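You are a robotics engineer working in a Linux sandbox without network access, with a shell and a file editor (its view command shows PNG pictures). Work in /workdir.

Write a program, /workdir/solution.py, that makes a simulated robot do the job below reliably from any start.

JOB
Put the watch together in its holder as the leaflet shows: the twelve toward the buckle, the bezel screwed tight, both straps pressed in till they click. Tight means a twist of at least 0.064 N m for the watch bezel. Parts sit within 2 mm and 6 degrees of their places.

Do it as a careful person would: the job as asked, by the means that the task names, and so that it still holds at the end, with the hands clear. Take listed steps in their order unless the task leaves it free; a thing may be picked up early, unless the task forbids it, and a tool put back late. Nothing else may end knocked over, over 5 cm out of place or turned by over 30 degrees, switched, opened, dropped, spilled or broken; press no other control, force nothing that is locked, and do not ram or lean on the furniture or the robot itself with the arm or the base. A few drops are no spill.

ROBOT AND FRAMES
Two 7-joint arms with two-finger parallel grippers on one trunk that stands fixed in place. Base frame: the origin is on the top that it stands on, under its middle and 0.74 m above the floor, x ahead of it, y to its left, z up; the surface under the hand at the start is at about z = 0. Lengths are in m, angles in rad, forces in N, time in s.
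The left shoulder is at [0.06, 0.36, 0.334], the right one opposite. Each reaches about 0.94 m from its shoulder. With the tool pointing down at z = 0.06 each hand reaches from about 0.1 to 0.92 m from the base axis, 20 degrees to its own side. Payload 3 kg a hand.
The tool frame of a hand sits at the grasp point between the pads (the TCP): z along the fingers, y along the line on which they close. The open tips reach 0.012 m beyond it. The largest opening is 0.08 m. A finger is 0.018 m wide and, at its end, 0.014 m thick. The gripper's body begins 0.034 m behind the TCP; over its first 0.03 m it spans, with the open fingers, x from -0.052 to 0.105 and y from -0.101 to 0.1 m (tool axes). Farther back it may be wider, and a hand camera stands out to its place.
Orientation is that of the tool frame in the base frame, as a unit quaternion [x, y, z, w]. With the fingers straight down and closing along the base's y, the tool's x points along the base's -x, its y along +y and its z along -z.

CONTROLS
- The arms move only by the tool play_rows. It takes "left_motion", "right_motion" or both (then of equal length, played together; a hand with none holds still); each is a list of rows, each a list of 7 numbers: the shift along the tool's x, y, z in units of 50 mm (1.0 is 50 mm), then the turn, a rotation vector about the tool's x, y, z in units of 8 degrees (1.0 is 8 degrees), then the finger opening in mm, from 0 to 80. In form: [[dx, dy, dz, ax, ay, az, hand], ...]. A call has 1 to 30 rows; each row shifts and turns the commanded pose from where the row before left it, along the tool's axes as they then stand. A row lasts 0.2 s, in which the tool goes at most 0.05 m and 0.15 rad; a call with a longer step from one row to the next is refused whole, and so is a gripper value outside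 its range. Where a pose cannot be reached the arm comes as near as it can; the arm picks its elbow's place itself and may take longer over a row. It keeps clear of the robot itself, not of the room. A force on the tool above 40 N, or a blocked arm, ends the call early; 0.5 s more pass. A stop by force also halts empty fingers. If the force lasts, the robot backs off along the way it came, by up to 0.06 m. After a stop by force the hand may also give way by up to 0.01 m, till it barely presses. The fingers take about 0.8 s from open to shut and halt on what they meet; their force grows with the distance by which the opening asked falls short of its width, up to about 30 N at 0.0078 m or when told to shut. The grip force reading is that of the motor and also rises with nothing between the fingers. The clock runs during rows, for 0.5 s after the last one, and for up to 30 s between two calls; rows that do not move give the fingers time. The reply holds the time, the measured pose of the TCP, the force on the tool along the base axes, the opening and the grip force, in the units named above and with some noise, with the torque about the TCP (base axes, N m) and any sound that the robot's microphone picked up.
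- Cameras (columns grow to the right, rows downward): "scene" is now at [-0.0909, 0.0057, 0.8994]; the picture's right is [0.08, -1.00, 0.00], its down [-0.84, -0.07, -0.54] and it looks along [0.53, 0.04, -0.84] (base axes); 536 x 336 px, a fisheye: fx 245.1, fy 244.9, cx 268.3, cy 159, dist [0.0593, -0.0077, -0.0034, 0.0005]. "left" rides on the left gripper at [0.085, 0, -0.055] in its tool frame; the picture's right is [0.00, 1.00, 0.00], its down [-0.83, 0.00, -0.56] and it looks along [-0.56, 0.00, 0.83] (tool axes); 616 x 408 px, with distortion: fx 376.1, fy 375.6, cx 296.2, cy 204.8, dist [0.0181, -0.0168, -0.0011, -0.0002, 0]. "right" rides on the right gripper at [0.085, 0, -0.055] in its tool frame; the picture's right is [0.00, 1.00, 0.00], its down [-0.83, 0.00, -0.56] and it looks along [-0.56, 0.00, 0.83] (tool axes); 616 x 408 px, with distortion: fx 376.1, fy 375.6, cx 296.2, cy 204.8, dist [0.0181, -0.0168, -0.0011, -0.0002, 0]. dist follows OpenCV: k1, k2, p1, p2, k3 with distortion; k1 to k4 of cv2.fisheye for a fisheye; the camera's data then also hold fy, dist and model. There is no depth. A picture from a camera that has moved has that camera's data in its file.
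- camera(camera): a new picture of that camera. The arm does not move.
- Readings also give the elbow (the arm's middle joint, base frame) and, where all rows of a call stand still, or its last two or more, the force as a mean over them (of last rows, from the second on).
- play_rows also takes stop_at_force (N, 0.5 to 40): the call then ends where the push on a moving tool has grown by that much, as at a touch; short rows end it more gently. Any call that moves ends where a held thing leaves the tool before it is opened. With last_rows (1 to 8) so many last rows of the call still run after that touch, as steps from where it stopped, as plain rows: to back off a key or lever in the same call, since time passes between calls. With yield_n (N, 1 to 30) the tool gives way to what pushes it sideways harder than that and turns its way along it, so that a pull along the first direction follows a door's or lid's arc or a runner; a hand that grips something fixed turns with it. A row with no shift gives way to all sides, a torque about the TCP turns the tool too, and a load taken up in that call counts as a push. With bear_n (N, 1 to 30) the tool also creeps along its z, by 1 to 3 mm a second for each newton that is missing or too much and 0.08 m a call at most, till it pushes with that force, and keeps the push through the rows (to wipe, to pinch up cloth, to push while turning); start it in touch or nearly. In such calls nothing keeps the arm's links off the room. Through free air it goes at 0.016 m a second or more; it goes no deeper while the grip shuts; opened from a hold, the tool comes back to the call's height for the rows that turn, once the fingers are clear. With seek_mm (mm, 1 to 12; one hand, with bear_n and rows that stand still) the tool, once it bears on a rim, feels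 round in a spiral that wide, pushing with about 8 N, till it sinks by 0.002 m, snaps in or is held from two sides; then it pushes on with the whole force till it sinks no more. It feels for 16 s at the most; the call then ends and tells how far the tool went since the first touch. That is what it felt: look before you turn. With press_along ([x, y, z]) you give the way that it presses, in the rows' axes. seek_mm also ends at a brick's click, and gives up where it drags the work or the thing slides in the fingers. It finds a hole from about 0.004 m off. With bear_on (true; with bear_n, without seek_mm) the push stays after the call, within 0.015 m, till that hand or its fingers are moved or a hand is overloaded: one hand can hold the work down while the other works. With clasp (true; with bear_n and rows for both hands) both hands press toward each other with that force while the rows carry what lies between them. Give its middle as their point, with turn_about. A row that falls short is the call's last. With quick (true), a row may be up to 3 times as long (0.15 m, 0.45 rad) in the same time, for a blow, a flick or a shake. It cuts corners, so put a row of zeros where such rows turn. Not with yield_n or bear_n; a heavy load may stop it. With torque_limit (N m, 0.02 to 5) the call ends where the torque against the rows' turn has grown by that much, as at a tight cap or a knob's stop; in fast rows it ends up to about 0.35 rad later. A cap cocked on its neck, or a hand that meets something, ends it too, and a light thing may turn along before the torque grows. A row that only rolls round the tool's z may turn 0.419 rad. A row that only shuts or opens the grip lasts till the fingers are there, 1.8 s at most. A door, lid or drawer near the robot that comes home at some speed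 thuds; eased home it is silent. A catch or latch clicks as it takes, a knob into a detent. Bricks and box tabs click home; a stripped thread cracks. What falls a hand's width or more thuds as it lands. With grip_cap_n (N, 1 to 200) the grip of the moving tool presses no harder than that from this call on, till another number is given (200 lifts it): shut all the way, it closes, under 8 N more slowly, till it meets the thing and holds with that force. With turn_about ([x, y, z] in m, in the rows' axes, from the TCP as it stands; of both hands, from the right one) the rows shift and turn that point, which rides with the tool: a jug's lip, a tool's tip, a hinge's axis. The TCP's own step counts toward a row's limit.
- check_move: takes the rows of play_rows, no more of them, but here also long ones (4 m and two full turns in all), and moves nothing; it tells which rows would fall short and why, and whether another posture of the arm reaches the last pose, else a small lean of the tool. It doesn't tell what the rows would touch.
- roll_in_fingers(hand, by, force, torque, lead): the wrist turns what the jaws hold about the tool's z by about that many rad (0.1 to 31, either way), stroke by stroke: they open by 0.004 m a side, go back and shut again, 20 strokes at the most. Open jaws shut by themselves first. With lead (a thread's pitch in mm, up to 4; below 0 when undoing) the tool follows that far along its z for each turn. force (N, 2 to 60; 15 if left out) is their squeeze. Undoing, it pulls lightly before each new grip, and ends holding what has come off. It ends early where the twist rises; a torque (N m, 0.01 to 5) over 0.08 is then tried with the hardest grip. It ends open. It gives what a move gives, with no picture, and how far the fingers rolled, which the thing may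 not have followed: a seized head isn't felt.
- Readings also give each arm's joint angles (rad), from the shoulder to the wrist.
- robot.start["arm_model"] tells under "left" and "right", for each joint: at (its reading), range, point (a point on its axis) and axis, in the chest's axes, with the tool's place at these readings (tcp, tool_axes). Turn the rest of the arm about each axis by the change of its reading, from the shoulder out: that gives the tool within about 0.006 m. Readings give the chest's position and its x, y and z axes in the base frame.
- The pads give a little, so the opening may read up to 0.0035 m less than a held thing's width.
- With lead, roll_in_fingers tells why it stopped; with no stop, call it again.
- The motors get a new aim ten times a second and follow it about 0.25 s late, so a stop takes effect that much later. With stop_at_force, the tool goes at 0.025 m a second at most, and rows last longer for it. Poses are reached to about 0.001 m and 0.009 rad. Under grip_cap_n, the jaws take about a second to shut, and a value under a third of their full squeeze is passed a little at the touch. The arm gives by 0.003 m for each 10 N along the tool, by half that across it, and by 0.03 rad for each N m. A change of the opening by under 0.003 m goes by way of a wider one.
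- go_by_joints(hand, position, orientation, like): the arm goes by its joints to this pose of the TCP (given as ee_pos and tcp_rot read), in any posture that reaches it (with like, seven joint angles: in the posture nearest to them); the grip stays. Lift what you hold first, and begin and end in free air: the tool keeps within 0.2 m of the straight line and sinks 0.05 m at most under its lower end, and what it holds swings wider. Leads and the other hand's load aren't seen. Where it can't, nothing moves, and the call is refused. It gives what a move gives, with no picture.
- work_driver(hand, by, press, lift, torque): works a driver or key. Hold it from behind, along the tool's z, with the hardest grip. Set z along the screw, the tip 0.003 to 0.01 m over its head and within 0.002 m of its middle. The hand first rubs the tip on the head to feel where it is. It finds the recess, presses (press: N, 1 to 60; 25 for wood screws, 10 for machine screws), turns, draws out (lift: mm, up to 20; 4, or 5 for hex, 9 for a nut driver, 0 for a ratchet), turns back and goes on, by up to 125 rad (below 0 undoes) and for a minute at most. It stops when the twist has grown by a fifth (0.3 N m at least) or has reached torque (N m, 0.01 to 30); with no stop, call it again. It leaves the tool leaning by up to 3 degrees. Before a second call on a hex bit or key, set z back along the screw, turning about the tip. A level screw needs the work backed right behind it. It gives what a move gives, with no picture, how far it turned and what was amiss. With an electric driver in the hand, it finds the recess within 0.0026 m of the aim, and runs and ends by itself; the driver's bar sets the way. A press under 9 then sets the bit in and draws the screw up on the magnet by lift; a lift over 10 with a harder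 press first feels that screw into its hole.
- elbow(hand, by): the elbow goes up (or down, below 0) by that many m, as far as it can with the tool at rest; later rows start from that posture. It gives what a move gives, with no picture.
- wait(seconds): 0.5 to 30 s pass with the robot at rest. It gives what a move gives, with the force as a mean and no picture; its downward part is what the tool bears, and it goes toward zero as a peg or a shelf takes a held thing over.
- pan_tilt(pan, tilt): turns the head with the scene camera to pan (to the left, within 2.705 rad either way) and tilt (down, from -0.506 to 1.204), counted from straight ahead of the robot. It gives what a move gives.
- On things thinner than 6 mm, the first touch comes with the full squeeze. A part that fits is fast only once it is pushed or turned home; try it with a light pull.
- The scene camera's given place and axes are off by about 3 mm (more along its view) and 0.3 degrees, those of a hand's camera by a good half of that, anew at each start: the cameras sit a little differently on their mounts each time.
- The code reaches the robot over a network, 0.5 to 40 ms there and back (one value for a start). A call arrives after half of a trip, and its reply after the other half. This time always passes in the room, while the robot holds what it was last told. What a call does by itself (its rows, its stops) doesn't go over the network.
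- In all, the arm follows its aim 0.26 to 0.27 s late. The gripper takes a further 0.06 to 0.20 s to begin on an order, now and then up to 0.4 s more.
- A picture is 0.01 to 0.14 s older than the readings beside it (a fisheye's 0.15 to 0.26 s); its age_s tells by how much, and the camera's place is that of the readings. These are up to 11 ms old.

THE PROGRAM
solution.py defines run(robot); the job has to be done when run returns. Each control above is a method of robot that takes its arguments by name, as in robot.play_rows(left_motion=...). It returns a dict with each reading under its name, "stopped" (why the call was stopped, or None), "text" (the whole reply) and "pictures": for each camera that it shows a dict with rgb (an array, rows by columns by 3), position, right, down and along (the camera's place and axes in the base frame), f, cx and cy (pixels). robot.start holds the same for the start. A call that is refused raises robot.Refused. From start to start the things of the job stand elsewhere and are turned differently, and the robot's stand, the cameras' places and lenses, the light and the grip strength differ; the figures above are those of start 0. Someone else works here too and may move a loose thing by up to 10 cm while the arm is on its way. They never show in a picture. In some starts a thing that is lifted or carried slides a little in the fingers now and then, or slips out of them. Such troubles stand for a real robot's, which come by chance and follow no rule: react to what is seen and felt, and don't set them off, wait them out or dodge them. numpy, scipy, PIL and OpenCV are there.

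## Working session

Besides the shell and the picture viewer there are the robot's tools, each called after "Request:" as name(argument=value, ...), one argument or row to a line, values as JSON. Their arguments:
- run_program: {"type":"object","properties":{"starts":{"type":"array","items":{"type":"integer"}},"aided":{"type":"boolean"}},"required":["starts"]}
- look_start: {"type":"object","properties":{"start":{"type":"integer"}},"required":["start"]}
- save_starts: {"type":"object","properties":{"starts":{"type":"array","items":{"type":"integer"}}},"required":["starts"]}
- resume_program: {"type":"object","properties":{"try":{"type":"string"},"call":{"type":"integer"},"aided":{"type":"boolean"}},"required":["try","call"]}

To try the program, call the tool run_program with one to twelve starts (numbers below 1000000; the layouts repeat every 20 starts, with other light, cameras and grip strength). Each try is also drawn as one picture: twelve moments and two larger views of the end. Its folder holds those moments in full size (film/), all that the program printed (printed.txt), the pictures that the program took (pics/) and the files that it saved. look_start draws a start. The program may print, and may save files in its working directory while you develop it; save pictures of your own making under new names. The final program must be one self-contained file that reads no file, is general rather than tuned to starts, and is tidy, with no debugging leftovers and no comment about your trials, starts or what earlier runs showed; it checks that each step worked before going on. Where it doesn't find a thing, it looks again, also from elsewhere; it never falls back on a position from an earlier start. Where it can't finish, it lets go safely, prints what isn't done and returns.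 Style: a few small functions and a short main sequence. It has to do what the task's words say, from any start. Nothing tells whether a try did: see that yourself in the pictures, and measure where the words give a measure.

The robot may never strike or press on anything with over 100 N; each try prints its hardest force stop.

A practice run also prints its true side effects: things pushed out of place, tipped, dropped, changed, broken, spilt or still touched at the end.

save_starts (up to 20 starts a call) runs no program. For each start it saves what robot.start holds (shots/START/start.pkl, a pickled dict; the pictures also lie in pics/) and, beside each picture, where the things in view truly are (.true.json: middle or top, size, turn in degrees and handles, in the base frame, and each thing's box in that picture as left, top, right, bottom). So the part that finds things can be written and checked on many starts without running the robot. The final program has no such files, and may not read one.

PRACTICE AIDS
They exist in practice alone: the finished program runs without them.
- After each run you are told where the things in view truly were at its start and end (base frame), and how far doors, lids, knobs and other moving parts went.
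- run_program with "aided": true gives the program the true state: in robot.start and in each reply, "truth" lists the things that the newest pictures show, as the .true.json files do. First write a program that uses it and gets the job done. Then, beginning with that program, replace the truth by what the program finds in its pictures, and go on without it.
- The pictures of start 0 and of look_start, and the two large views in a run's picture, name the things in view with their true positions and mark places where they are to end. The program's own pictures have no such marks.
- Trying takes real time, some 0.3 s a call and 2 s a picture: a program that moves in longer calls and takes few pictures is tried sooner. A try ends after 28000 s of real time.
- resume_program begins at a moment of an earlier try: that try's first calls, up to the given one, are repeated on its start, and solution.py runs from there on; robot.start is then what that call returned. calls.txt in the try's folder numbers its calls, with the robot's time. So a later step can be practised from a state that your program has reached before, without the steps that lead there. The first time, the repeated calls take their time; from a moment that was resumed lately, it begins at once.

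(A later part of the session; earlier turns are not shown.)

Request:
run_program(
  starts=[412,413,414,415,416,417,418,419,522,529,535,546],
)

```text
start 412: the program ran to its end; ended at 443 s after 360 calls; force stops 0; side effects: none; picture: runs/079_start412/film.png
truly, at the start (base frame, m): watch movement middle [0.303, 0.1, 0.026], turned -115.0 degrees; watch bezel middle [0.243, -0.168, 0.027], turned -90.0 degrees; buckle strap middle [0.367, -0.113, 0.024], turned -90.0 degrees; long watch strap middle [0.367, 0.111, 0.023], turned -90.0 degrees; watch leaflet middle [0.545, -0.051, 0.133], turned -97.0 degrees; watch board middle [0.288, 0.0, 0.018], turned -90.0 degrees; open watch case middle [0.236, 0.0, 0.035], turned -90.0 degrees; cloth basket middle [0.423, -0.5, 0.04], turned -90.0 degrees; pink polishing cloth middle [0.341, -0.484, 0.04]; purple display cloth middle [0.487, -0.548, 0.034]
truly, at the end (base frame, m): watch movement middle [0.238, 0.001, 0.034], turned -91.0 degrees; dial rim middle [0.238, 0.001, 0.038], turned -92.0 degrees; watch glass middle [0.238, 0.0, 0.04], turned -91.0 degrees; watch bezel middle [0.238, 0.0, 0.04], turned -91.0 degrees; buckle strap middle [0.238, -0.07, 0.034], turned -90.0 degrees; long watch strap middle [0.239, 0.078, 0.033], turned -91.0 degrees
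The watch is together.

start 413: the program ran to its end; ended at 637 s after 493 calls; force stops 0; side effects: none; picture: runs/079_start413/film.png
truly, at the start (base frame, m): watch movement middle [0.303, 0.1, 0.026], turned -115.0 degrees; watch bezel middle [0.243, -0.168, 0.027], turned -90.0 degrees; buckle strap middle [0.367, -0.113, 0.024], turned -90.0 degrees; long watch strap middle [0.367, 0.111, 0.023], turned -90.0 degrees; watch leaflet middle [0.523, 0.013, 0.133], turned -88.0 degrees; watch board middle [0.288, 0.0, 0.018], turned -90.0 degrees; open watch case middle [0.236, 0.0, 0.035], turned -90.0 degrees; cloth basket middle [0.423, -0.5, 0.04], turned -90.0 degrees; pink polishing cloth middle [0.341, -0.484, 0.04]
truly, at the end (base frame, m): watch movement middle [0.238, -0.001, 0.034], turned -87.0 degrees; dial rim middle [0.238, 0.0, 0.038], turned -88.0 degrees; watch glass middle [0.238, -0.001, 0.04], turned -132.0 degrees; watch bezel middle [0.238, 0.0, 0.04], turned -89.0 degrees; buckle strap middle [0.238, -0.07, 0.034], turned -90.0 degrees; long watch strap middle [0.238, 0.078, 0.033], turned -90.0 degrees
bezel: it seized before the end of its thread
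bezel: it seized before the end of its thread
bezel: it seized before the end of its thread
bezel: it seized before the end of its thread
long strap: it slipped out of the fingers
The watch is together.

start 414: the program ran to its end; ended at 51 s after 55 calls; force stops 0; side effects: none; picture: runs/079_start414/film.png
truly, at the start (base frame, m): watch movement middle [0.303, 0.3, 0.026], turned -115.0 degrees; watch bezel middle [0.243, 0.032, 0.027], turned -90.0 degrees; buckle strap middle [0.367, 0.087, 0.024], turned -90.0 degrees; long watch strap middle [0.367, 0.311, 0.023], turned -90.0 degrees; watch leaflet middle [0.53, 0.145, 0.133], turned -86.0 degrees
truly, at the end (base frame, m): watch movement middle [0.303, 0.3, 0.026], turned -115.0 degrees; watch bezel middle [0.243, 0.032, 0.027], turned -90.0 degrees; buckle strap middle [0.367, 0.087, 0.024], turned -90.0 degrees; long watch strap middle [0.367, 0.311, 0.023], turned -90.0 degrees
spacer ring: the right hand did not get where it should (None)
spacer ring: the right hand did not get where it should (None)
Stopped: it found no way there; nothing moved.
Not done: spacer ring, movement, dial rim, glass, bezel, buckle strap, long strap.

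start 415: the program ran to its end; ended at 381 s after 315 calls; force stops 0; side effects: none; picture: runs/079_start415/film.png
truly, at the start (base frame, m): watch movement middle [0.303, 0.25, 0.026], turned -115.0 degrees; watch bezel middle [0.243, -0.018, 0.027], turned -90.0 degrees; buckle strap middle [0.367, 0.037, 0.024], turned -90.0 degrees; long watch strap middle [0.367, 0.261, 0.023], turned -90.0 degrees; watch leaflet middle [0.556, 0.201, 0.133], turned -84.0 degrees; watch board middle [0.288, 0.15, 0.018], turned -90.0 degrees; open watch case middle [0.236, 0.15, 0.035], turned -90.0 degrees
truly, at the end (base frame, m): watch bezel middle [0.238, 0.15, 0.04], turned -90.0 degrees; buckle strap middle [0.238, 0.08, 0.034], turned -90.0 degrees; long watch strap middle [0.239, 0.228, 0.033], turned -91.0 degrees
The watch is together.

start 416: the program ran to its end; ended at 428 s after 333 calls; force stops 0; side effects: none; picture: runs/079_start416/film.png
truly, at the start (base frame, m): watch movement middle [0.303, 0.1, 0.026], turned -115.0 degrees; watch bezel middle [0.243, -0.168, 0.027], turned -90.0 degrees; buckle strap middle [0.367, -0.113, 0.024], turned -90.0 degrees; long watch strap middle [0.367, 0.111, 0.023], turned -90.0 degrees; watch leaflet middle [0.543, -0.1, 0.133], turned -83.0 degrees; pink polishing cloth middle [0.341, -0.484, 0.04]; cloth basket middle [0.423, -0.5, 0.04], turned -90.0 degrees; purple display cloth middle [0.487, -0.548, 0.034]
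truly, at the end (base frame, m): watch movement middle [0.238, 0.0, 0.034], turned -89.0 degrees; dial rim middle [0.238, 0.0, 0.038], turned -89.0 degrees; watch glass middle [0.238, 0.0, 0.04], turned -91.0 degrees; watch bezel middle [0.238, 0.001, 0.04], turned -89.0 degrees; buckle strap middle [0.239, -0.069, 0.034], turned -89.0 degrees; long watch strap middle [0.238, 0.079, 0.033], turned -90.0 degrees
The watch is together.

start 417: the program ran to its end; ended at 426 s after 337 calls; force stops 0; side effects: none; picture: runs/079_start417/film.png
truly, at the start (base frame, m): watch movement middle [0.303, 0.15, 0.026], turned -115.0 degrees; watch bezel middle [0.243, -0.118, 0.027], turned -90.0 degrees; buckle strap middle [0.367, -0.063, 0.024], turned -90.0 degrees; long watch strap middle [0.367, 0.161, 0.023], turned -90.0 degrees; watch leaflet middle [0.544, -0.025, 0.133], turned -89.0 degrees
truly, at the end (base frame, m): watch movement middle [0.238, 0.05, 0.034], turned -89.0 degrees; dial rim middle [0.239, 0.05, 0.038], turned -90.0 degrees; watch glass middle [0.238, 0.05, 0.04], turned -91.0 degrees; watch bezel middle [0.238, 0.05, 0.04], turned -84.0 degrees; buckle strap middle [0.237, -0.02, 0.034], turned -91.0 degrees; long watch strap middle [0.239, 0.128, 0.033], turned -91.0 degrees
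The watch is together.

start 418: the program ran to its end; ended at 409 s after 326 calls; force stops 0; side effects: none; picture: runs/079_start418/film.png
truly, at the start (base frame, m): watch movement middle [0.253, 0.15, 0.026], turned -115.0 degrees; watch bezel middle [0.193, -0.118, 0.027], turned -90.0 degrees; buckle strap middle [0.317, -0.063, 0.024], turned -90.0 degrees; long watch strap middle [0.317, 0.161, 0.023], turned -90.0 degrees; watch leaflet middle [0.494, 0.066, 0.133], turned -97.0 degrees; watch board middle [0.238, 0.05, 0.018], turned -90.0 degrees
truly, at the end (base frame, m): watch movement middle [0.188, 0.05, 0.034], turned -89.0 degrees; dial rim middle [0.188, 0.05, 0.038], turned -89.0 degrees; watch glass middle [0.188, 0.05, 0.04], turned -86.0 degrees; watch bezel middle [0.188, 0.05, 0.04], turned -91.0 degrees; buckle strap middle [0.188, -0.02, 0.034], turned -90.0 degrees; long watch strap middle [0.189, 0.128, 0.033], turned -91.0 degrees
The watch is together.

start 419: the program ran to its end; ended at 465 s after 394 calls; force stops 0; side effects: none; picture: runs/079_start419/film.png
truly, at the start (base frame, m): watch movement middle [0.253, 0.1, 0.026], turned -115.0 degrees; watch bezel middle [0.193, -0.168, 0.027], turned -90.0 degrees; buckle strap middle [0.317, -0.113, 0.024], turned -90.0 degrees; long watch strap middle [0.317, 0.111, 0.023], turned -90.0 degrees; watch leaflet middle [0.501, -0.047, 0.133], turned -98.0 degrees; cloth basket middle [0.373, -0.5, 0.04], turned -90.0 degrees; purple display cloth middle [0.437, -0.548, 0.034]; pink polishing cloth middle [0.291, -0.484, 0.04]; watch board middle [0.238, 0.0, 0.018], turned -90.0 degrees; yellow dusting cloth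 middle [0.303, -0.583, 0.045]
truly, at the end (base frame, m): watch movement middle [0.188, -0.001, 0.034], turned -91.0 degrees; dial rim middle [0.188, -0.001, 0.038], turned -91.0 degrees; watch glass middle [0.188, -0.001, 0.04], turned -91.0 degrees; watch bezel middle [0.188, -0.001, 0.04], turned -90.0 degrees; buckle strap middle [0.187, -0.07, 0.034], turned -91.0 degrees; long watch strap middle [0.188, 0.078, 0.033], turned -90.0 degrees
The watch is together.

start 522: the program ran to its end; ended at 507 s after 339 calls; force stops 0; side effects: wa chapter is still touched; picture: runs/079_start522/film.png
truly, at the start (base frame, m): watch movement middle [0.303, 0.1, 0.026], turned -115.0 degrees; watch bezel middle [0.243, -0.168, 0.027], turned -90.0 degrees; buckle strap middle [0.367, -0.113, 0.024], turned -90.0 degrees; long watch strap middle [0.367, 0.111, 0.023], turned -90.0 degrees; watch leaflet middle [0.54, 0.043, 0.133], turned -91.0 degrees; watch board middle [0.288, 0.0, 0.018], turned -90.0 degrees; open watch case middle [0.236, 0.0, 0.035], turned -90.0 degrees; cloth basket middle [0.423, -0.5, 0.04], turned -90.0 degrees; pink polishing cloth middle [0.341, -0.484, 0.04]; purple display cloth middle [0.487, -0.548, 0.034]
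truly, at the end (base frame, m): watch movement middle [0.238, 0.0, 0.035], turned -89.0 degrees; dial rim middle [0.401, -0.447, 0.572], turned -178.0 degrees; watch glass middle [0.313, 0.0, 0.024], turned -90.0 degrees; watch bezel middle [0.243, -0.168, 0.027], turned -90.0 degrees; buckle strap middle [0.367, -0.113, 0.024], turned -90.0 degrees; long watch strap middle [0.367, 0.111, 0.023], turned -90.0 degrees
dial rim: the fingers did not close on it
Stopped: the dial rim cannot be found.
Not done: dial rim, glass, bezel, buckle strap, long strap.

start 529: the program ran to its end; ended at 381 s after 300 calls; force stops 0; side effects: none; picture: runs/079_start529/film.png
truly, at the start (base frame, m): watch movement middle [0.303, 0.15, 0.026], turned -115.0 degrees; watch bezel middle [0.243, -0.118, 0.027], turned -90.0 degrees; buckle strap middle [0.367, -0.063, 0.024], turned -90.0 degrees; long watch strap middle [0.367, 0.161, 0.023], turned -90.0 degrees; watch leaflet middle [0.583, 0.055, 0.133], turned -90.0 degrees; watch board middle [0.288, 0.05, 0.018], turned -90.0 degrees; open watch case middle [0.236, 0.05, 0.035], turned -90.0 degrees
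truly, at the end (base frame, m): watch movement middle [0.238, 0.05, 0.034], turned -89.0 degrees; dial rim middle [0.238, 0.05, 0.038], turned -90.0 degrees; watch glass middle [0.238, 0.05, 0.04], turned -90.0 degrees; watch bezel middle [0.238, 0.05, 0.04], turned -90.0 degrees; buckle strap middle [0.238, -0.02, 0.034], turned -90.0 degrees; long watch strap middle [0.239, 0.128, 0.033], turned -91.0 degrees
The watch is together.

start 535: the program ran to its end; ended at 838 s after 713 calls; force stops 0; side effects: none; picture: runs/079_start535/film.png
truly, at the start (base frame, m): watch movement middle [0.303, 0.25, 0.026], turned -115.0 degrees; watch bezel middle [0.243, -0.018, 0.027], turned -90.0 degrees; buckle strap middle [0.367, 0.037, 0.024], turned -90.0 degrees; long watch strap middle [0.367, 0.261, 0.023], turned -90.0 degrees; watch leaflet middle [0.556, 0.201, 0.133], turned -84.0 degrees
truly, at the end (base frame, m): watch bezel middle [0.238, 0.15, 0.04], turned -90.0 degrees; buckle strap middle [0.238, 0.08, 0.034], turned -90.0 degrees; long watch strap middle [0.345, 0.268, 0.019], turned -88.0 degrees
long strap: it slipped out of the fingers
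long strap: something is in the way of the fingers
long strap: the right hand did not get where it should (None)
Stopped: the long strap cannot be found.
Not done: long strap.

start 546: the program ran to its end; ended at 423 s after 344 calls; force stops 0; side effects: none; picture: runs/079_start546/film.png
truly, at the start (base frame, m): watch movement middle [0.253, 0.15, 0.026], turned -115.0 degrees; watch bezel middle [0.193, -0.118, 0.027], turned -90.0 degrees; buckle strap middle [0.317, -0.063, 0.024], turned -90.0 degrees; long watch strap middle [0.317, 0.161, 0.023], turned -90.0 degrees; watch leaflet middle [0.524, 0.062, 0.133], turned -89.0 degrees
truly, at the end (base frame, m): watch movement middle [0.188, 0.051, 0.034], turned -90.0 degrees; dial rim middle [0.188, 0.05, 0.038], turned -91.0 degrees; watch glass middle [0.188, 0.05, 0.04], turned -92.0 degrees; watch bezel middle [0.188, 0.05, 0.04], turned -91.0 degrees; buckle strap middle [0.187, -0.02, 0.034], turned -91.0 degrees; long watch strap middle [0.188, 0.128, 0.033], turned -90.0 degrees
The watch is together.
```

```bash
cd /workdir; sed -n 420,830p solution.py
```

```text
            raise Trouble(f'the {self.side} hand did not get where it should ({stopped})')

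    def feel(self, goal, force=3.0, step=3 * MM):
        """Goes slowly to the goal; tells whether something was touched on the way."""
        return bool(self.play(self.rows([goal], step), stop_at_force=force))

    def settle(self, goal, tolerance, tries=12):
        """Small corrections till the TCP is within so many mm of the goal along each of its axes, or bears on something."""
        for _ in range(tries):
            if np.linalg.norm(self.read('force')) > 5:
                return self.move(self.tool() @ pose(z=-2.5 * MM))
            error = place(inverse(self.tool()) @ goal)
            off = np.abs(error) > np.multiply(tolerance, MM)
            if not off.any():
                return
            shift = off * np.sign(error) * np.maximum(0.7 * np.abs(error), 0.3 * MM)
            self.move(self.tool() @ pose(*shift))

    def rise(self, height=CLEAR):
        """Straight up; after a move that fell short close to the shoulder, also outward."""
        if self.tool()[2, 3] < height - 5 * MM:
            self.move(at_height(self.unfolded(self.tool()) if self.misses else self.tool(), height), step=0.015)

    def grip(self, width, rest=1, **options):
        self.width = float(width)
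        self.play([], rest, **options)

    def let_go(self):
        part, self.load = self.load, None
        part.frame = self.tool() @ part.held
        self.grip(part.width + 12)

    def swing(self, tool, like):
        """Goes by the joints, once the hand is above the leaflet's top."""
        if self.tool()[2, 3] < 0.3:
            self.play(self.rows([at_height(self.tool(), 0.36)], step=0.015 if self.load else 0.04))
        order = dict(hand=self.side, position=place(tool).tolist(), like=[float(angle) for angle in like],
                     orientation=Rotation.from_matrix(tool[:3, :3]).as_quat().tolist())
        self.reply = self.robot.go_by_joints(**order)
        if self.stopped_by_slip():
            self.reply = self.robot.go_by_joints(**order)
        if self.reply['stopped']:
            raise Hopeless(f'the {self.side} arm ran into something ({self.reply["stopped"]})')

    def park(self, facing=None):
        """Up and out of the way, with the narrow side of the shoulder toward the given point."""
        turn = 0.0 if facing is None else self.sign * self.bearing(facing)
        self.swing(tool_at((0.40, -0.42 * self.sign, 0.58), 0.0), [turn, -0.6, -turn, 2.0, 0.0, 1.7, 0.0])
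        self.poised = False

    def come(self, point):
        """To high above the point, in the posture that reaches best."""
        turn = self.sign * self.bearing(point)
        self.swing(tool_at((*point[:2], 0.34), self.sign * 90 * DEG), [turn, -0.2, 0.0, 2.3, 0.0, 1.0, turn - 90 * DEG])
        self.poised = True

    def present(self, tool):
        """To a pose that points at the other hand, with the elbow tucked in, away from the walls."""
        self.swing(tool, [0.0, -0.45, 0.4, 2.75, 1.9, 1.4, -0.8 - self.sign * split(tool @ FLIP)[1]])


# ---------------------------------------------------------------- finding things

@dataclass(eq=False)
class Thing:
    name: str
    outline: np.ndarray
    stand: np.ndarray = None            # the top of what it lies on at first
    inset: np.ndarray = None            # what shows of it in its seat
    seat: np.ndarray = None             # its place in the case's frame
    mount: Callable = None              # puts it there from the hand
    check: Callable = None              # tells whether it is there
    mend: Callable = None               # sets it right without lifting it ...
    leeway: float = 0.0                 # ... if it lies within so many mm of its seat
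    round: bool = False                 # it looks the same however it is turned
    grips: tuple = ((0, 0, -4),)        # where the fingertips may hold it, the best first: mm in its own frame
    width: float = 36.0                 # mm between the fingers
    squeeze: float = 12.0               # N
    turns: tuple = tuple(range(0, 360, 15))     # of the hand on it, degrees
    frame: np.ndarray = None            # where it was last
    home: np.ndarray = None             # where it was seen first, in the case's frame
    held: np.ndarray = None             # how it lies in the tool's frame
    unseen: int = 0                     # searches in a row that did not find it
    missed: int = 0                     # tries in a row to pick it up from where it lies
    turned: float = 0.0                 # rad that it has been screwed in
    fast: bool = False                  # it was felt to be screwed tight, or heard to click home
    done: bool = False

    @property
    def is_strap(self):
        return self.mount is press_in

    def points(self, frame, margin=0.0):
        return carried(self.outline[:, :3] + margin * self.outline[:, 3:6], frame)

    def shows(self, view, leeway):
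        """Whether one view bears out that the thing still is where it was, within so many mm."""
        frame, quality = fit(self.outline, [view], self.frame, within((1, 1, 0), (0, 0, 0 if self.round else 1)), rounds=16)
        return quality > 0.4 and apart(frame, self.frame) < leeway * MM


class Bench:
    """The board with the case and the loose parts, one arm at work and the other one parked."""

    def __init__(self, robot, parts):
        self.robot, self.parts = robot, parts
        self.arm, self.idle = Arm(robot, 'right', self.hear), Arm(robot, 'left', self.hear)
        self.case = Thing('case', CASE)
        self.middle = None
        self.views = []                 # the latest pictures
        self.bumps = []                 # points at which the fingertips met something unforeseen
        self.present = None             # the part being worked on
        self.clicked = []

    def hear(self, sounds):
        """A snap is the present strap catching in the lugs; a pop is the last one that caught coming out again."""
        for sound in re.findall('snap|pop', sounds):
            if sound == 'snap' and self.present and self.present.is_strap:
                self.clicked.append(self.present)
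                self.present.fast = True
            elif sound == 'pop' and self.clicked:
                strap = self.clicked.pop()
                strap.fast = strap.done = False

    @property
    def floor(self):
        return self.case.frame[2, 3] + FLOOR

    def seat(self, part):
        return self.case.frame @ part.seat

    def obstacles(self, part):
        """Points on top of all that may be in the way of the fingers: the holder, the stands and the other parts."""
        stands = [carried(other.stand, self.case.frame @ other.home) for other in self.parts if other.home is not None]
        others = [other.points(other.frame) for other in self.parts if other is not part and other.frame is not None]
        return np.vstack([carried(np.vstack([HOLDER, BOARD_EDGE]), self.case.frame), *stands, *others, *self.bumps])

    def find_board(self):
        for pan, tilt in ((0.15, 1.15), (-0.3, 1.0), (0.6, 1.0), (0.0, 0.7)):
            self.robot.pan_tilt(pan=pan, tilt=tilt)
            views = [View(self.robot.camera(camera='scene')['pictures']['scene'])]
            frame = candidates(MAT, views, (0.35, 0.0), np.arange(0, 180, 10) * DEG, cell=4 * MM)[0]
            if score(MAT, views, frame[None], reach=6 * MM)[0] > 0.3:
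                self.middle = place(at_height(frame, 0.0))
                return
        raise Trouble('the board is not in sight')

    def prepare(self):
        """Parks the arms, finds the board and takes stock of what lies on it."""
        self.arm.park()
        self.idle.park()
        self.find_board()
        self.arm.come(self.middle + STATIONS[0])
        views = self.survey(STATIONS[0])
        self.case.frame = next(iter(self.search(self.case, views, tilt=8)), None)
        near = self.view_case()
        either_way = self.case.frame, self.case.frame @ spin(np.pi)
        self.case.frame = max(either_way, key=lambda frame: score(CROWN, near, frame[None])[0])
        self.middle = place(at_height(self.case.frame @ MIDDLE, 0.0))
        for part in sorted(self.parts, key=lambda part: part.outline is GLASS):
            for frame in self.search(part, views, tilt=8)[:1]:
                part.frame, part.home = frame, inverse(self.case.frame) @ frame

    def choose(self, routes):
        """The first of routes(arm), lists of tool poses, that an arm can follow. The idle arm takes over if it does better."""
        arms = [self.arm] if self.arm.load else [self.arm, self.idle]
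        for arm in sorted(arms, key=lambda arm: (arm.misses // 2, -arm.room(routes(arm)[0]))):
            options = routes(arm)
            if arm is self.idle:
                self.arm.park(facing=self.middle)
                self.arm, self.idle = self.idle, self.arm
            if not arm.poised:
                arm.come(self.middle + STATIONS[0])
            if arm.reaches(*options[0]):
                return options[0]
            self.idle.park(facing=place(options[0][0]))
            for route in options:
                if arm.reaches(*route):
                    return route
        raise Trouble('it is out of reach')

    def pictures(self, routes):
        self.arm.rise()
        self.views = []
        for tool in self.choose(routes):
            self.arm.move(tool)
            self.views.append(self.arm.look())
        return self.views

    def survey(self, station):
        """Two views from above that take in the whole board. An arm that cannot leave this to the other keeps its elbow in."""
        def routes(arm):
            centres = [tool_at(self.middle + station, arm.sign * yaw * DEG) for yaw in (180, 135, 90)]
            pairs = [[centre @ pose(y=side) for side in (-0.06, 0.06)] for centre in centres]
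            return [[arm.unfolded(tool) if arm.load else tool for tool in pair] for pair in pairs]
        self.arm.rise(0.2)
        return self.pictures(routes)

    def close_up(self, thing, frame):
        """Two near views of a thing, with the hand clear of the leaflet behind the board and whatever it holds kept level."""
        x, y, z = np.minimum(thing.points(frame).mean(axis=0), (1, 1, 0.04))

        def routes(arm):
            attitude = pose(*-place(arm.tool())) @ arm.tool() if arm.load else tool_at((0, 0, 0), arm.sign * 90 * DEG)
            centres = [pose(min(x + out, self.middle[0] + 0.025), y, z) @ spin(arm.sign * turn * DEG) @ attitude
                       for turn in (0, 45, -45, 90, -90) for out in (0.0, 0.03, 0.06)]
            return [[at_height(centre @ pose(-0.02, side, z - CLEAR), CLEAR) for side in (-0.05, 0.05)] for centre in centres]
        return self.pictures(routes)

    def decoys(self, thing):
        """The pale stands of the other parts may pass for the glass."""
        others = [other for other in self.parts if thing.outline is GLASS and other is not thing and other.home is not None]
        return [self.case.frame @ other.home for other in others]

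    def search(self, thing, views, tilt=25, on_edge=False):
        """Where the thing may lie, or stand on its edge, the best match first.

        Look-alikes are left out: the case's mouth for a ring, a stand for the glass, one strap for the other."""
        taken = self.decoys(thing) + ([self.case.frame] if thing.leeway else [])
        for other in self.parts:
            if other is not thing and thing.is_strap and other.is_strap and other.frame is not None:
                views = [view.without(other.points(other.frame, margin=4 * MM)) for view in views]
        yaws = [split(self.case.frame)[1]] if thing.round else np.arange(0, 360, 10) * DEG
        if thing is self.case and thing.frame is not None:
            yaws = split(thing.frame)[1] + np.arange(-60, 61, 10) * DEG
        pitch = tilt if np.ptp(thing.outline[:, 0]) < 50 * MM else 6        # a long thing may roll, but hardly stands on end
        spread, tips = within((3, 3, 5), (tilt, pitch, 0 if thing.round else 7)), [pose()]
        if on_edge and thing.is_strap:
            tips = [pose(turn=(roll * DEG, 0, 0)) for roll in (-60, 60)]
        elif on_edge:
            spread, tips = within(8, (20, 20, 0)), [spin(yaw * DEG) @ pose(turn=(90 * DEG, 0, 0)) for yaw in range(0, 180, 45)]
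        fits = [fit(thing.outline, views, guess @ tip, spread, rounds=12 + tilt // 2, count=160)
                for guess in candidates(thing.outline, views, self.middle, yaws, count=8) for tip in tips]
        return [frame for frame, quality in sorted(fits, key=lambda found: -found[1])
                if quality > 0.35 and all(apart(frame, other) > max(thing.leeway, 4) * MM for other in taken)]

    def confirm(self, thing, guess):
        """Looks closely whether the thing is there, and if so notes its exact frame."""
        views = self.close_up(thing, guess)
        upright = thing is self.case
        if upright:
            guess = level(guess)
            views = [view.without(carried(HEAD, guess)) for view in views]
        for shift, turn in ((2.5, 4), (7, 15)):
            tilt = 0 if upright else turn
            frame, quality = fit(thing.outline, views, guess, within(shift, (tilt, tilt, 0 if thing.round else turn)))
            if quality > GOOD and all(apart(frame, decoy) > 4 * MM for decoy in self.decoys(thing)):
                thing.frame = frame
                return True
        return False

    def guesses(self, thing):
        """Where to look for a thing: where it was, then round about there, then from one station after the other."""
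        def matches(views):
            yield from self.search(thing, views)[:2]
            yield from self.search(thing, views, on_edge=True)[:1]

        if thing.frame is not None:
            yield thing.frame
            yield from matches(self.views)
        for station in STATIONS:
            yield from matches(self.survey(station))

    def locate(self, thing):
        tried = []
        for guess in self.guesses(thing):
            if all(np.linalg.norm(place(guess) - place(other)) > 5 * MM for other in tried):
                tried.append(guess)
                if self.confirm(thing, guess):
                    thing.unseen = 0
                    return True
        thing.unseen += 1
        if thing.unseen > 4:
            raise Hopeless(f'the {thing.name} cannot be found')
        return False

    def view_case(self):
        if not self.locate(self.case):
            raise Trouble('the case is not in sight')
        return self.views


# ---------------------------------------------------------------- picking up and carrying

def tips_at(tool, height):
    """The tool moved up or down till the lowest corner of its fingertips is at this height."""
    lowest = carried(np.array([(9 * MM, 0, TIP), (-9 * MM, 0, TIP)]), tool)[:, 2].min()
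    return pose(z=height - lowest) @ tool


def clash(bench, tool, opening, obstacles):
    """By how many mm the open fingers would reach into the obstacles, or the hand into the board, the leaflet or a shoulder."""
    x, y, z = carried(obstacles, inverse(tool)).T / MM
    depth, out = TIP / MM - z, np.abs(y) - opening / 2
    under = (np.abs(x) < 10.5) & (-1.5 < out) & (out < 15.5 + 0.15 * depth)
    body = carried(BODY, tool)
    ahead, _, above = (body - bench.middle).T / MM
    gaps = np.linalg.norm(np.abs(body[:, :2]) - SHOULDER, axis=1) / MM
    return max(0, *depth[under], *(30 - above), *(ahead - np.polyval(LEAFLET, above)), *(105 - gaps))


def grasps(bench, part, frame, obstacles):
    """Tool poses that take the part as it lies at this frame, each after its rank, whose first figure counts its flaws.

    The fingers point down and close level. On a stand they may lean away from the leaflet; for a slanting part they go deeper."""
    bottom = carried(part.outline[:, :3] * (1, 1, 0), frame)[:, 2].min()
    floor = min(bottom, bench.floor)
    ways = []
    for choice, grip in enumerate(part.grips):
        for turn in part.turns:
            hold = frame @ pose(*np.multiply(grip, MM), turn=turn * DEG * UP)
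            tips = raised(level(hold), -5 * np.sin(slant(frame)))
            tips = at_height(tips, max(tips[2, 3], floor - 1 * MM)) @ FLIP
            for lean in (0, 5, 10, 15) if bottom > floor + 8 * MM else (0,):
                tool = tips @ pose(turn=(-np.sign(tips[0, 1]) * lean * DEG, 0, 0)) @ pose(z=-TIP)
                flaws = round(abs(hold[2, 1]) / 0.5) + round(clash(bench, tool, part.width + 14, obstacles) / 5)
                ways.append(((flaws, choice, lean), tool))
    return ways


def misfit(bench, part, frame, obstacles):
    return min(flaws for (flaws, *_), _ in grasps(bench, part, frame, obstacles))


def grasp_routes(bench, arm, part):
    """The ways to take a part to its seat that fit about as well as any, the best first."""
    ways = []
    for marks, pick in grasps(bench, part, part.frame, bench.obstacles(part)):
        put = bench.seat(part) @ inverse(level(part.frame)) @ pick
        ways.append(((*marks, arm.strain(pick) + arm.strain(put)),
                     [at_height(pick, HOVER), pick, at_height(pick, HOVER), at_height(put, HOVER), put]))
    ways.sort(key=rank)
    return [route for (flaws, *_), route in ways if flaws <= ways[0][0][0] + 1]


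def close_on(arm, part):
    arm.grip(0, grip_cap_n=part.squeeze)
    if not -3 < arm.read('opening') / MM - part.width < 5:
        arm.grip(part.width + 14)
        part.frame = None
        raise Trouble('the fingers did not close on it')


def pick_up(bench, part):
    over, grasp = bench.choose(lambda arm: grasp_routes(bench, arm, part))[:2]
    arm = bench.arm
    arm.width = part.width + 14
    arm.move(over)
    if not part.shows(arm.look(), leeway=2.5):
        raise Trouble('it is no longer there')
    if arm.feel(grasp):
        if arm.tool()[2, 3] > grasp[2, 3] + 4.5 * MM:
            bench.bumps.append(carried(MM * np.array([(0, side * (arm.width / 2 + 7), 12) for side in (-1, 1)]), arm.tool()))
            raise Trouble('something is in the way of the fingers')
        grasp = at_height(grasp, arm.tool()[2, 3] + 1 * MM)
    arm.settle(grasp, (1.0, 0.5, 0.7))
    close_on(arm, part)
    held = inverse(arm.tool()) @ part.frame
    part.held, arm.load = pose(y=-carried(np.array([(place(inverse(held))[0], 0, MM)]), held)[0, 1]) @ held, part
    if arm.feel(raised(arm.tool(), 10), force=5):
        arm.let_go()
        raise Trouble('it is caught on something')


def aim(bench, part):
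    """Carries the part over its seat; gives the tool pose that seats it, from a fresh look at the case and at the held part."""
    arm = bench.arm
    arm.rise(HOVER)
    arm.move(at_height(bench.seat(part) @ inverse(part.held), HOVER))
    views = [arm.look()]
    bare = views[0].without(part.points(arm.tool() @ part.held)).without(carried(HEAD, bench.case.frame))
    if not bench.case.shows(bare, leeway=1.2):
        views = bench.view_case()
    views = [view.seen_from(arm.mount) for view in views]
    spread = within((2.5, 0.5, 2.5), (1.5, 6, 0 if part.round else 2))
    held, quality = fit(part.outline, views, part.held, spread, pivot=pose(z=0.8 * TIP))
    if quality > max(0.5, score(part.outline, views, part.held[None])[0] + 0.1):
        part.held = held
    return bench.seat(part) @ inverse(part.held)


def approach(arm, tool, tolerance, tries=12):
    arm.move(at_height(tool, max(HOVER, tool[2, 3] + 6 * MM)), raised(tool, 6), step=0.02)
    arm.settle(raised(tool, 6), 1.2)
    arm.move(tool, step=2 * MM)
    arm.settle(tool, tolerance, tries)


def lay_down(bench, tools):
    """Lowers the held part to the first of these tool poses that is in reach, or till it touches, and lets it go."""
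    arm = bench.arm
    arm.rise(HOVER)
    over, low = bench.choose(lambda arm: [[at_height(tool, HOVER), tool] for tool in tools])
    arm.move(over)
    arm.settle(over, 1.2)
    arm.feel(low, force=2.5, step=2 * MM)
    arm.let_go()


# ---------------------------------------------------------------- parts that have fallen

def lay_flat(bench, part):
    """Sets a part that hangs aslant in the fingers on a bare spot, where it comes to lie flat."""
    here, obstacles = bench.arm.tool(), bench.obstacles(part)
    tools = [tips_at(pose(*place(spot)) @ spin(turn * DEG) @ pose(*-place(here)) @ here, bench.floor + 1 * MM)
             for spot in bench.case.frame @ CLEARINGS for turn in (0, 45, -45, 90, -90)]
    tools.sort(key=lambda tool: (round(clash(bench, tool, part.width + 18, obstacles) / 5), round(apart(tool, here), 2)))
    lay_down(bench, tools)
    part.frame = at_height(level(part.frame), bench.floor)
```

```bash
cd /workdir; sed -n 830,1221p solution.py
```

```text
def way_out(bench, part, pad):
    """A short chain of small shifts for the pad on the part, which brings it past the obstacles to where it can be grasped.

    The part follows only about half as far as the pad goes, so where there is room the chain is gone twice."""
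    flat, obstacles = level(part.frame), bench.obstacles(part)
    both = np.vstack([part.points(flat, margin=-4 * MM), pad])
    tree = cKDTree(obstacles[obstacles[:, 2] > part.points(part.frame)[:, 2].mean() + 1 * MM, :2])
    queue, seen = [(0, [(0, 0)])], set()

    def shift(cell):
        return pose(*flat[:3, :2] @ cell * 5 * MM)

    def scrape(cell, points=both):
        return np.sum(tree.query(carried(points, shift(cell))[:, :2])[0] < 3 * MM)

    @cache
    def open_at(cell):
        return misfit(bench, part, shift(cell) @ flat, obstacles) == 0

    while queue and len(seen) < 2000:
        cost, path = heappop(queue)
        x, y = path[-1]
        if (x, y) not in seen and shift((x, y))[0, 3] < 8 * MM:          # never on toward the leaflet
            seen.add((x, y))
            around = (x, y), (x + 2, y), (x - 2, y), (x, y + 1), (x, y - 1)
            if len(path) > 3 and not scrape((x, y)) and all(map(open_at, around)):
                again = takewhile(lambda cell: not scrape(cell, pad), [(x + i, y + j) for i, j in path[1:]])
                return [shift(cell) for cell in [*path, *again][:20]]
            for cell in ((x + 1, y), (x - 1, y), (x, y + 1), (x, y - 1)):
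                heappush(queue, (cost + 1 + 2 * scrape(cell), path + [cell]))
    raise Trouble('it is hemmed in')


def set_down(arm, over, low):
    """Brings the shut fingers straight down; tells whether they touched something."""
    arm.width = 0.0
    arm.move(over)
    arm.settle(over, 1.0)
    return arm.feel(low, force=2.5, step=2 * MM)


def drag(bench, part):
    """Draws a part that the fingers cannot get round into the open, under their shut tips."""
    obstacles = bench.obstacles(part)
    middle = at_height(level(part.frame @ pose(*part.outline[:, :3].mean(axis=0))), bench.floor)
    tools = [middle @ pose(y=side * MM) @ spin(turn * DEG) @ TIPS for side in (0, 5, -5, 9, -9) for turn in (90, 270, 0, 180)]
    tools.sort(key=lambda tool: round(clash(bench, tool, 0, obstacles) / 4))
    over, low = bench.choose(lambda arm: [[at_height(tool, HOVER), tool] for tool in tools if arm.strain(tool) < 120 * DEG])
    arm, shifts = bench.arm, way_out(bench, part, carried(flat_top((-8, 8), (-13, 13), 0), low))
    set_down(arm, over, raised(low, -8))
    arm.play(arm.rows([shift @ arm.tool() for shift in shifts], step=2.6 * MM), bear_n=3)
    part.frame = pose(*place(shifts[-1]) / 2) @ level(part.frame)


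def shove(bench, part):
    """Pushes a strap that leans on something along its length, so that it comes off."""
    obstacles, flat = bench.obstacles(part), at_height(level(part.frame), bench.floor + 3 * MM)
    tree, ways = cKDTree(obstacles[obstacles[:, 2] > flat[2, 3], :2]), []
    for end, way in ((0.0, 1), (part.outline[:, 0].max(), -1)):
        crowd = np.sum(tree.query(part.points(flat @ pose(x=way * 60 * MM))[:, :2])[0] < 3 * MM)
        for side, turn in product((0, 4, -4, 8, -8), (90, 270)):
            sweep = [flat @ pose(end + way * x * MM, side * MM) @ spin(turn * DEG) @ TIPS for x in (-22, 0, 22, 46)]
            ways.append(((round(max(clash(bench, tool, 0, obstacles) for tool in sweep) / 4), crowd), sweep))
    ways.sort(key=rank)
    over, low, end = bench.choose(lambda arm: [[at_height(sweep[0], HOVER), sweep[0], sweep[-1]] for _, sweep in ways])
    if set_down(bench.arm, over, low):
        raise Trouble('something is in the way of the fingers')
    bench.arm.feel(end)
    part.frame = pose(*place(end) - place(low)) @ flat


def loosen(bench, part):
    """Gets a part out of a tight spot. For a strap that does not lie flat, the two ways take turns."""
    (shove if part.is_strap and slant(part.frame) > 20 * DEG and part.missed % 2 else drag)(bench, part)


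def topple(bench, part):
    """A strap that stands on its edge shows too little of itself to be recognised, so the best match will do."""
    found = bench.search(part, bench.survey(STATIONS[0]), on_edge=True)
    if not found:
        raise Trouble('it is not in sight')
    part.frame = found[0]
    loosen(bench, part)


def take_over(bench, part):
    """The idle hand takes a strap from behind, clear of the fingers that hold it, and is the working one from then on."""
    giver, taker = bench.arm, bench.idle
    frame = giver.tool() @ part.held @ pose(z=2.5 * MM, turn=(np.pi, 0, 0))
    holds = [pose(*np.multiply(grip, MM), turn=turn * DEG * UP) @ TIPS for grip in part.grips for turn in part.turns]
    tool = frame @ min(holds, key=lambda hold: (abs(place(inverse(giver.tool()) @ frame @ hold)[0]) < 26 * MM,
                                                round(taker.strain(bench.seat(part) @ hold))))
    taker.present(tool @ pose(z=-0.08))
    giver.play([])                      # notices if the strap has slipped out meanwhile
    taker.width = part.width + 20
    taker.move(tool @ pose(z=-0.03))
    if taker.feel(tool):
        raise Trouble('the hands are in each other\'s way')
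    taker.settle(tool, (1.0, 0.5, 1.0))
    close_on(taker, part)
    giver.let_go()
    part.frame, part.held, taker.load = None, inverse(taker.tool()) @ frame, part
    bench.arm, bench.idle = taker, giver


def turn_over(bench, part):
    """Turns a strap face up by passing it from hand to hand."""
    sign = bench.arm.sign
    bench.arm.come(MEETING)
    bench.arm.present(tool_at(MEETING, sign * 90 * DEG, tilt=(sign * 90 * DEG, 0, 0)))
    try:
        take_over(bench, part)
    finally:
        bench.idle.play(bench.idle.rows([bench.idle.tool() @ pose(z=-0.06)], step=0.015))
        bench.idle.park()
        bench.arm.come(bench.middle + STATIONS[0])


# ---------------------------------------------------------------- the parts that lie loose in the case

def drop_in(bench, part):
    """The fingers do not fit into the case, so they let the part go just over its mouth."""
    low = tips_at(aim(bench, part), bench.case.frame[2, 3] + 1.5 * MM)
    approach(bench.arm, raised(low, 3), (0.8, 0.8, 1.5))
    if not bench.arm.feel(low, step=1.5 * MM):
        bench.arm.settle(low, (0.8, 0.8, 1.0))
    bench.arm.let_go()


def over_case(bench, yaw, millimetres):
    return tips_at(tool_at(place(bench.case.frame), yaw * DEG), bench.case.frame[2, 3] + millimetres * MM)


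def nudge(bench, part):
    """Draws the fingertips together just over the mouth, to push in a part that hangs on its edge."""
    bench.view_case()
    arm = bench.arm
    for yaw in (45, 135):
        tool = over_case(bench, arm.sign * yaw, 1.2)
        arm.width = 72.0
        approach(arm, raised(tool, 10), 1.0)
        if not arm.feel(tool, step=1.5 * MM):
            arm.settle(tool, (1.0, 1.0, 0.4))
        arm.grip(36, grip_cap_n=3)
        arm.grip(50)
        arm.rise()


def looks_seated(bench, part):
    """Whether the part shows in its seat, however it is turned; if so, its frame is noted."""
    views = bench.view_case()
    guesses = np.array([bench.seat(part) @ spin(yaw * DEG) for yaw in range(0, 1 if part.round else 360, 4)])
    guess = guesses[score(part.inset, views, guesses).argmax()]
    frame, quality = fit(part.inset, views, guess, within(0.7, (0, 0, 0 if part.round else 3)))
    seated = quality > GOOD and np.linalg.norm(place(frame) - place(guess)) < 2 * MM
    if seated:
        part.frame = frame
    return seated


def skew(bench, part):
    return split(inverse(bench.seat(part)) @ part.frame)[1] / DEG


def looks_straight(bench, part):
    """Asks for a good margin at first, as screwing the bezel on may turn the part a little."""
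    return looks_seated(bench, part) and abs(skew(bench, part)) < (2.5 if part.missed < 5 else 5.0)


def straighten(bench, part):
    """Turns a part that lies askew in its seat, under a light touch of the shut fingertips. It follows them about half way."""
    if not looks_seated(bench, part):
        return nudge(bench, part)
    turn = np.clip(1.6 * skew(bench, part), -90, 90)
    start, _ = bench.choose(lambda arm: [[over_case(bench, arm.sign * 90 + yaw, 3) for yaw in (turn / 2, -turn / 2)]])
    arm = bench.arm
    arm.width = 0.0
    approach(arm, start, (0.5, 0.5, 1.0))
    arm.feel(raised(start, -10), force=2, step=1 * MM)
    arm.play([], rest=2, bear_n=2)
    arm.play(arm.rows([arm.tool() @ spin(turn * DEG)], step=MM, turn=0.05), bear_n=2)
    arm.rise()
    arm.grip(60)


def feels_seated(bench, part):
    """The glass hardly shows, so the shut fingers feel whether its top is level with the mouth."""
    bench.view_case()
    arm = bench.arm
    arm.width = 0.0
    flush = over_case(bench, arm.sign * 90, 0)
    approach(arm, raised(flush, 7), 1.0)
    touched = arm.feel(raised(flush, -3), force=2.5, step=1 * MM)
    top = arm.tool()[2, 3] - flush[2, 3]
    arm.rise()
    arm.grip(60)
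    return touched and -0.25 * MM < top < 1.7 * MM


# ---------------------------------------------------------------- the bezel and the straps

def screw_on(bench, part):
    """Lowers the bezel gently onto the case's neck and screws it down. Lifted from there, it would take the case along."""
    arm, tool = bench.arm, aim(bench, part)
    approach(arm, raised(tool, 7), (0.4, 0.4, 1.0), tries=25)
    neck = raised(tool, 4.5)[2, 3]
    for _ in range(4):
        if arm.tool()[2, 3] < neck or arm.feel(at_height(arm.tool(), neck - 0.8 * MM), force=2, step=0.6 * MM):
            break
    arm.let_go()
    tighten(bench, part)


def twist(arm):
    """Turns on a little, as a stop lets the wrist spring back; gives the twist that then rests on the bezel."""
    arm.play(arm.rows([arm.tool() @ spin(10 * DEG)], step=MM, turn=0.05))
    return arm.read('ft_torque')[2]


def stroke(arm, part, start, end):
    """Grips the bezel, turns it from the one pose toward the other and lets go; tells whether it withstood the full twist."""
    arm.move(start)
    arm.settle(start, (0.5, 0.4, 0.8))
    close_on(arm, part)
    rows = arm.rows([pose(*place(arm.tool()) - place(end)) @ end], step=MM)
    stopped = 'torque' in str(arm.play(rows, torque_limit=TIGHT, bear_n=2))
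    tight = stopped and any(twist(arm) > TIGHT for _ in range(4))
    gone = arm.state(start)[6] - arm.state(arm.tool())[6]
    if not tight or abs(gone) > 45 * DEG:           # less may be only the play of the grip and the holder
        part.turned += gone
    arm.grip(part.width + 14)
    return tight


def tighten(bench, part):
    """Turns the bezel clockwise till it is tight. The light grip slides before the thread can strip.

    If it seizes early, it may be pinching the glass on the edge of the mouth: it is worked to and fro till the glass drops in."""
    bench.arm.rise(HOVER)
    start, end = bench.choose(lambda arm: [[over_case(bench, arm.sign * middle + yaw, -1) for yaw in (70, -70)]
                                           for middle in (90, 120, 150)])
    arm = bench.arm
    arm.width = part.width + 14
    approach(arm, raised(start, 8), 1.0)
    if not any(stroke(arm, part, start, end) for _ in range(12)):
        raise Trouble('it does not get tight')
    part.frame = bench.seat(part)
    if part.turned < THREAD_LENGTH:
        for _ in range(int(part.turned / (140 * DEG))):
            stroke(arm, part, end, start)
        raise Trouble('it seized before the end of its thread')
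    part.fast = True


def lay_out(bench, part):
    """Lays a strap on its bar or, if this arm cannot get there, on a stand that is free, leaning away from the leaflet."""
    spots = [bench.seat(part) @ pose(x=12 * MM)]
    for other in bench.parts:
        if other.is_strap and other.home is not None and (other is part or other.done):
            home = bench.case.frame @ other.home @ pose(x=other.stand[:, 0].mean() - part.stand[:, 0].mean())
            spots.append(pose(*place(home), turn=(0, -10 * DEG, 0)) @ spin(split(home)[1]))
    lay_down(bench, spots @ inverse(part.held))


def coax(arm, part, seat):
    """For a strap that has not clicked at once: feels for the gap, slides it to and fro under pressure, then eases it."""
    arm.play([], rest=3, bear_n=6, seek_mm=3)
    for shift in (0.0, -1.2, 1.2, 1.2, -1.2):
        if not part.fast:
            arm.play(arm.rows([pose(*seat[:3, 0] * shift * MM) @ arm.tool()], step=0.5 * MM), rest=3, bear_n=5)
    if not part.fast:
        arm.move(raised(arm.tool(), 2), step=1 * MM)


def press_in(bench, part):
    """Presses the rolled end down between the lugs till it clicks. For a square hold, the strap is first laid on its bar."""
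    arm, seat = bench.arm, bench.seat(part)
    tool = seat @ inverse(part.held)
    square = slant(FLIP @ part.held) < 4 * DEG and abs(place(inverse(part.held))[0] / MM - part.grips[0][0]) < 4
    on_bar = part.frame is not None and apart(part.frame, seat) < 25 * MM
    if part.fast:                       # it lay between the lugs and caught as it was lifted: straight back down
        tool = at_height(arm.tool(), tool[2, 3])
    elif on_bar and fit(STITCHES, bench.views, part.frame, within((0, 0.4, 0.4), (1, 0, 0.3)), rounds=10)[1] < 0.25:
        return turn_over(bench, part)
    elif not (on_bar and square):
        return lay_out(bench, part)
    else:
        arm.grip(0, grip_cap_n=25)
        arm.move(raised(tool, 5.5), step=2 * MM)
        arm.settle(raised(tool, 5.5), (0.5, 0.3, 0.7), tries=25)
    arm.feel(raised(tool, -3), force=5, step=1.5 * MM)
    if not part.fast:
        coax(arm, part, seat)
    arm.let_go()


def is_tight(bench, part):
    return part.fast and looks_seated(bench, part)


def is_clicked(bench, part):
    frame, quality = fit(part.outline, bench.view_case(), bench.seat(part), within(1.0, 2))
    return part.fast and quality > 0.5 and apart(frame, bench.seat(part)) < 4 * MM


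# ---------------------------------------------------------------- the job

def watch_parts():
    """The parts in the order of the leaflet."""
    loose = dict(mount=drop_in, mend=nudge, leeway=12, round=True)
    facing = dict(mount=drop_in, check=looks_straight, mend=straighten, leeway=12)
    threaded = dict(mount=screw_on, check=is_tight, mend=tighten, leeway=1.5)
    strap = dict(mount=press_in, check=is_clicked, mend=topple, width=20, turns=(0, 180),
                 grips=[(x, 0, -4) for x in (24, 40, 10, 68, 83)])
    lugs = pose(25 * MM, 0, -10 * MM)
    ahead = spin(1 * DEG)               # screwing the bezel on turns the movement back a little
    return [
        Thing('spacer ring', SPACER, round_top(16), SPACER_INSET, pose(z=-9 * MM), check=looks_seated, **loose),
        Thing('movement', DIAL, round_top(11), DIAL_INSET, pose(z=-9 * MM) @ ahead, grips=[(0, 0, 1)], **facing),
        Thing('dial rim', RIM, round_top(16.5), RIM, pose(z=-4 * MM), check=looks_seated, **loose),
        Thing('glass', GLASS, round_top(11), None, pose(z=-2 * MM), check=feels_seated, **loose),
        Thing('bezel', BEZEL, round_top(22), BEZEL, pose(z=-5 * MM), round=True, grips=[(0, 0, 3.3)], width=47, **threaded),
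        Thing('buckle strap', BUCKLE_STRAP, flat_top((2, 62), (-6, 6), 0), None, lugs, **strap),
        Thing('long strap', LONG_STRAP, flat_top((4, 99), (-6, 6), 0), None, spin(np.pi) @ lugs, **strap)]


def attempt(bench, part):
    """One go at a part from wherever it is: in the hand, nearly in its seat, or somewhere on the board."""
    def nearly_seated():
        return part.frame is not None and apart(part.frame, bench.seat(part)) < part.leeway * MM

    if not bench.arm.load:
        part.missed += 1
        if nearly_seated() or not bench.locate(part) or nearly_seated():
            part.frame = None
            return part.mend(bench, part)
        if part.missed % 4 == 0 or misfit(bench, part, part.frame, bench.obstacles(part)) > (0 if part.is_strap else 2):
            return loosen(bench, part)
        pick_up(bench, part)
        part.missed = 0
        if not part.is_strap and slant(part.frame) > 8 * DEG:
            return lay_flat(bench, part)
    part.mount(bench, part)


@contextmanager
def noted(part):
    try:
        yield
    except Trouble as trouble:
        print(f'{part.name}: {trouble}')


def assemble(bench, part):
    bench.present, bench.arm.misses, bench.idle.misses = part, 0, 0
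    for _ in range(20):
        with noted(part):
            if bench.arm.load or not part.fast:
                attempt(bench, part)
        with noted(part):
            bench.arm.rise(HOVER)
            if not bench.arm.load and part.check(bench, part):
                part.frame, part.done = bench.seat(part), True
                return
    raise Trouble(f'the {part.name} could not be fitted')


def withdraw(bench):
    """Lays down what the hand still holds and takes it out of the way."""
    if bench.arm.load:
        with noted(bench.arm.load):
            lay_flat(bench, bench.arm.load)
    bench.arm.park()


def run(robot):
    parts = watch_parts()
    bench = Bench(robot, parts)
    try:
        bench.prepare()
        for part in 2 * parts:          # the second round is for a strap that has come out again
            if not part.done:
                assemble(bench, part)
    except (Trouble, Hopeless, robot.Refused) as trouble:
        print(f'Stopped: {trouble}.')
    try:
        withdraw(bench)
    except (Trouble, Hopeless, robot.Refused) as trouble:
        print(f'The hand could not be drawn back: {trouble}.')
    undone = ', '.join(part.name for part in parts if not part.done)
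    print(f'Not done: {undone}.' if undone else 'The watch is together.')
```

```bash
cd /workdir; ls src dev | head -80; cat build.sh; ls runs/079_start414; cat runs/079_start414/calls.txt | cut -c1-260
```

```text
dev:
drops.py
e1.py
e2.py
e3.py
e71.py
e72.py
e73.py
e74.py
e75.py
e76.py
e77.py
e78.py
endview.py
exp_back.py
exp_click.py
exp_drop.py
exp_edge.py
exp_go.py
exp_grip.py
exp_hover.py
exp_land.py
exp_land2.py
exp_land3.py
exp_lean.py
exp_off.py
exp_pinch.py
exp_reach.py
exp_resume.py
exp_roll.py
exp_seek.py
exp_skew.py
exp_slip.py
exp_slip1.py
exp_timeout.py
exp_turn.py
exp_wiggle.py
final_1.py
final_2.py
fix0R.npy
geo.py
go.sh
harness.py
kin.py
ld.py
lib0.py
lib1.py
mk.py
o1.txt
presses.py
pv.py
src_v1
src_v10
src_v11
src_v2
src_v3
src_v4
src_v5
src_v6
src_v7
src_v8
src_v9
stands.py
straps.py
sub.py
t1.py
t10.py
t11.py
t12.py
t13.py
t14.py
t15.py
t16.py
t17.py
t18.py
t19.py
t2.py
t20.py
t21.py
t22.py
#!/bin/sh
cd /workdir
cat src/*.py > solution.py
[ "$1" = final ] || cat dev/harness.py >> solution.py
python -c "import ast;ast.parse(open('solution.py').read())" && wc -l solution.py
calls.txt
film
film.png
pics
printed.txt
solution.py
1 3.0 s go_by_joints
2 4.6 s go_by_joints
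3 6.1 s pan_tilt
4 6.1 s camera
5 9.1 s go_by_joints
6 9.1 s check_move
7 13.4 s play_rows
8 13.5 s camera
9 14.8 s play_rows
10 14.8 s camera
11 15.9 s check_move
12 19.4 s play_rows
13 19.5 s camera
14 20.8 s play_rows
15 20.8 s camera
16 26.8 s check_move
17 27.7 s go_by_joints
18 27.8 s check_move
19 27.8 s check_move
20 27.8 s check_move
21 27.8 s check_move
22 27.8 s check_move
23 27.9 s check_move
24 27.9 s check_move
25 27.9 s check_move
26 27.9 s check_move
27 27.9 s check_move
28 28.0 s check_move
29 28.0 s check_move
30 32.8 s play_rows
31 32.8 s camera
32 33.9 s play_rows
33 36.3 s play_rows
34 39.1 s go_by_joints
35 39.2 s check_move
36 41.3 s play_rows
37 41.3 s camera
38 42.7 s play_rows
39 42.7 s camera
40 42.9 s check_move
41 43.6 s go_by_joints
42 43.6 s check_move
43 43.7 s check_move
44 43.7 s check_move
45 43.7 s check_move
46 43.7 s check_move
47 43.7 s check_move
48 43.8 s check_move
49 43.8 s check_move
50 43.8 s check_move
51 44.8 s play_rows
52 45.5 s play_rows
53 47.2 s play_rows
54 50.6 s go_by_joints
```

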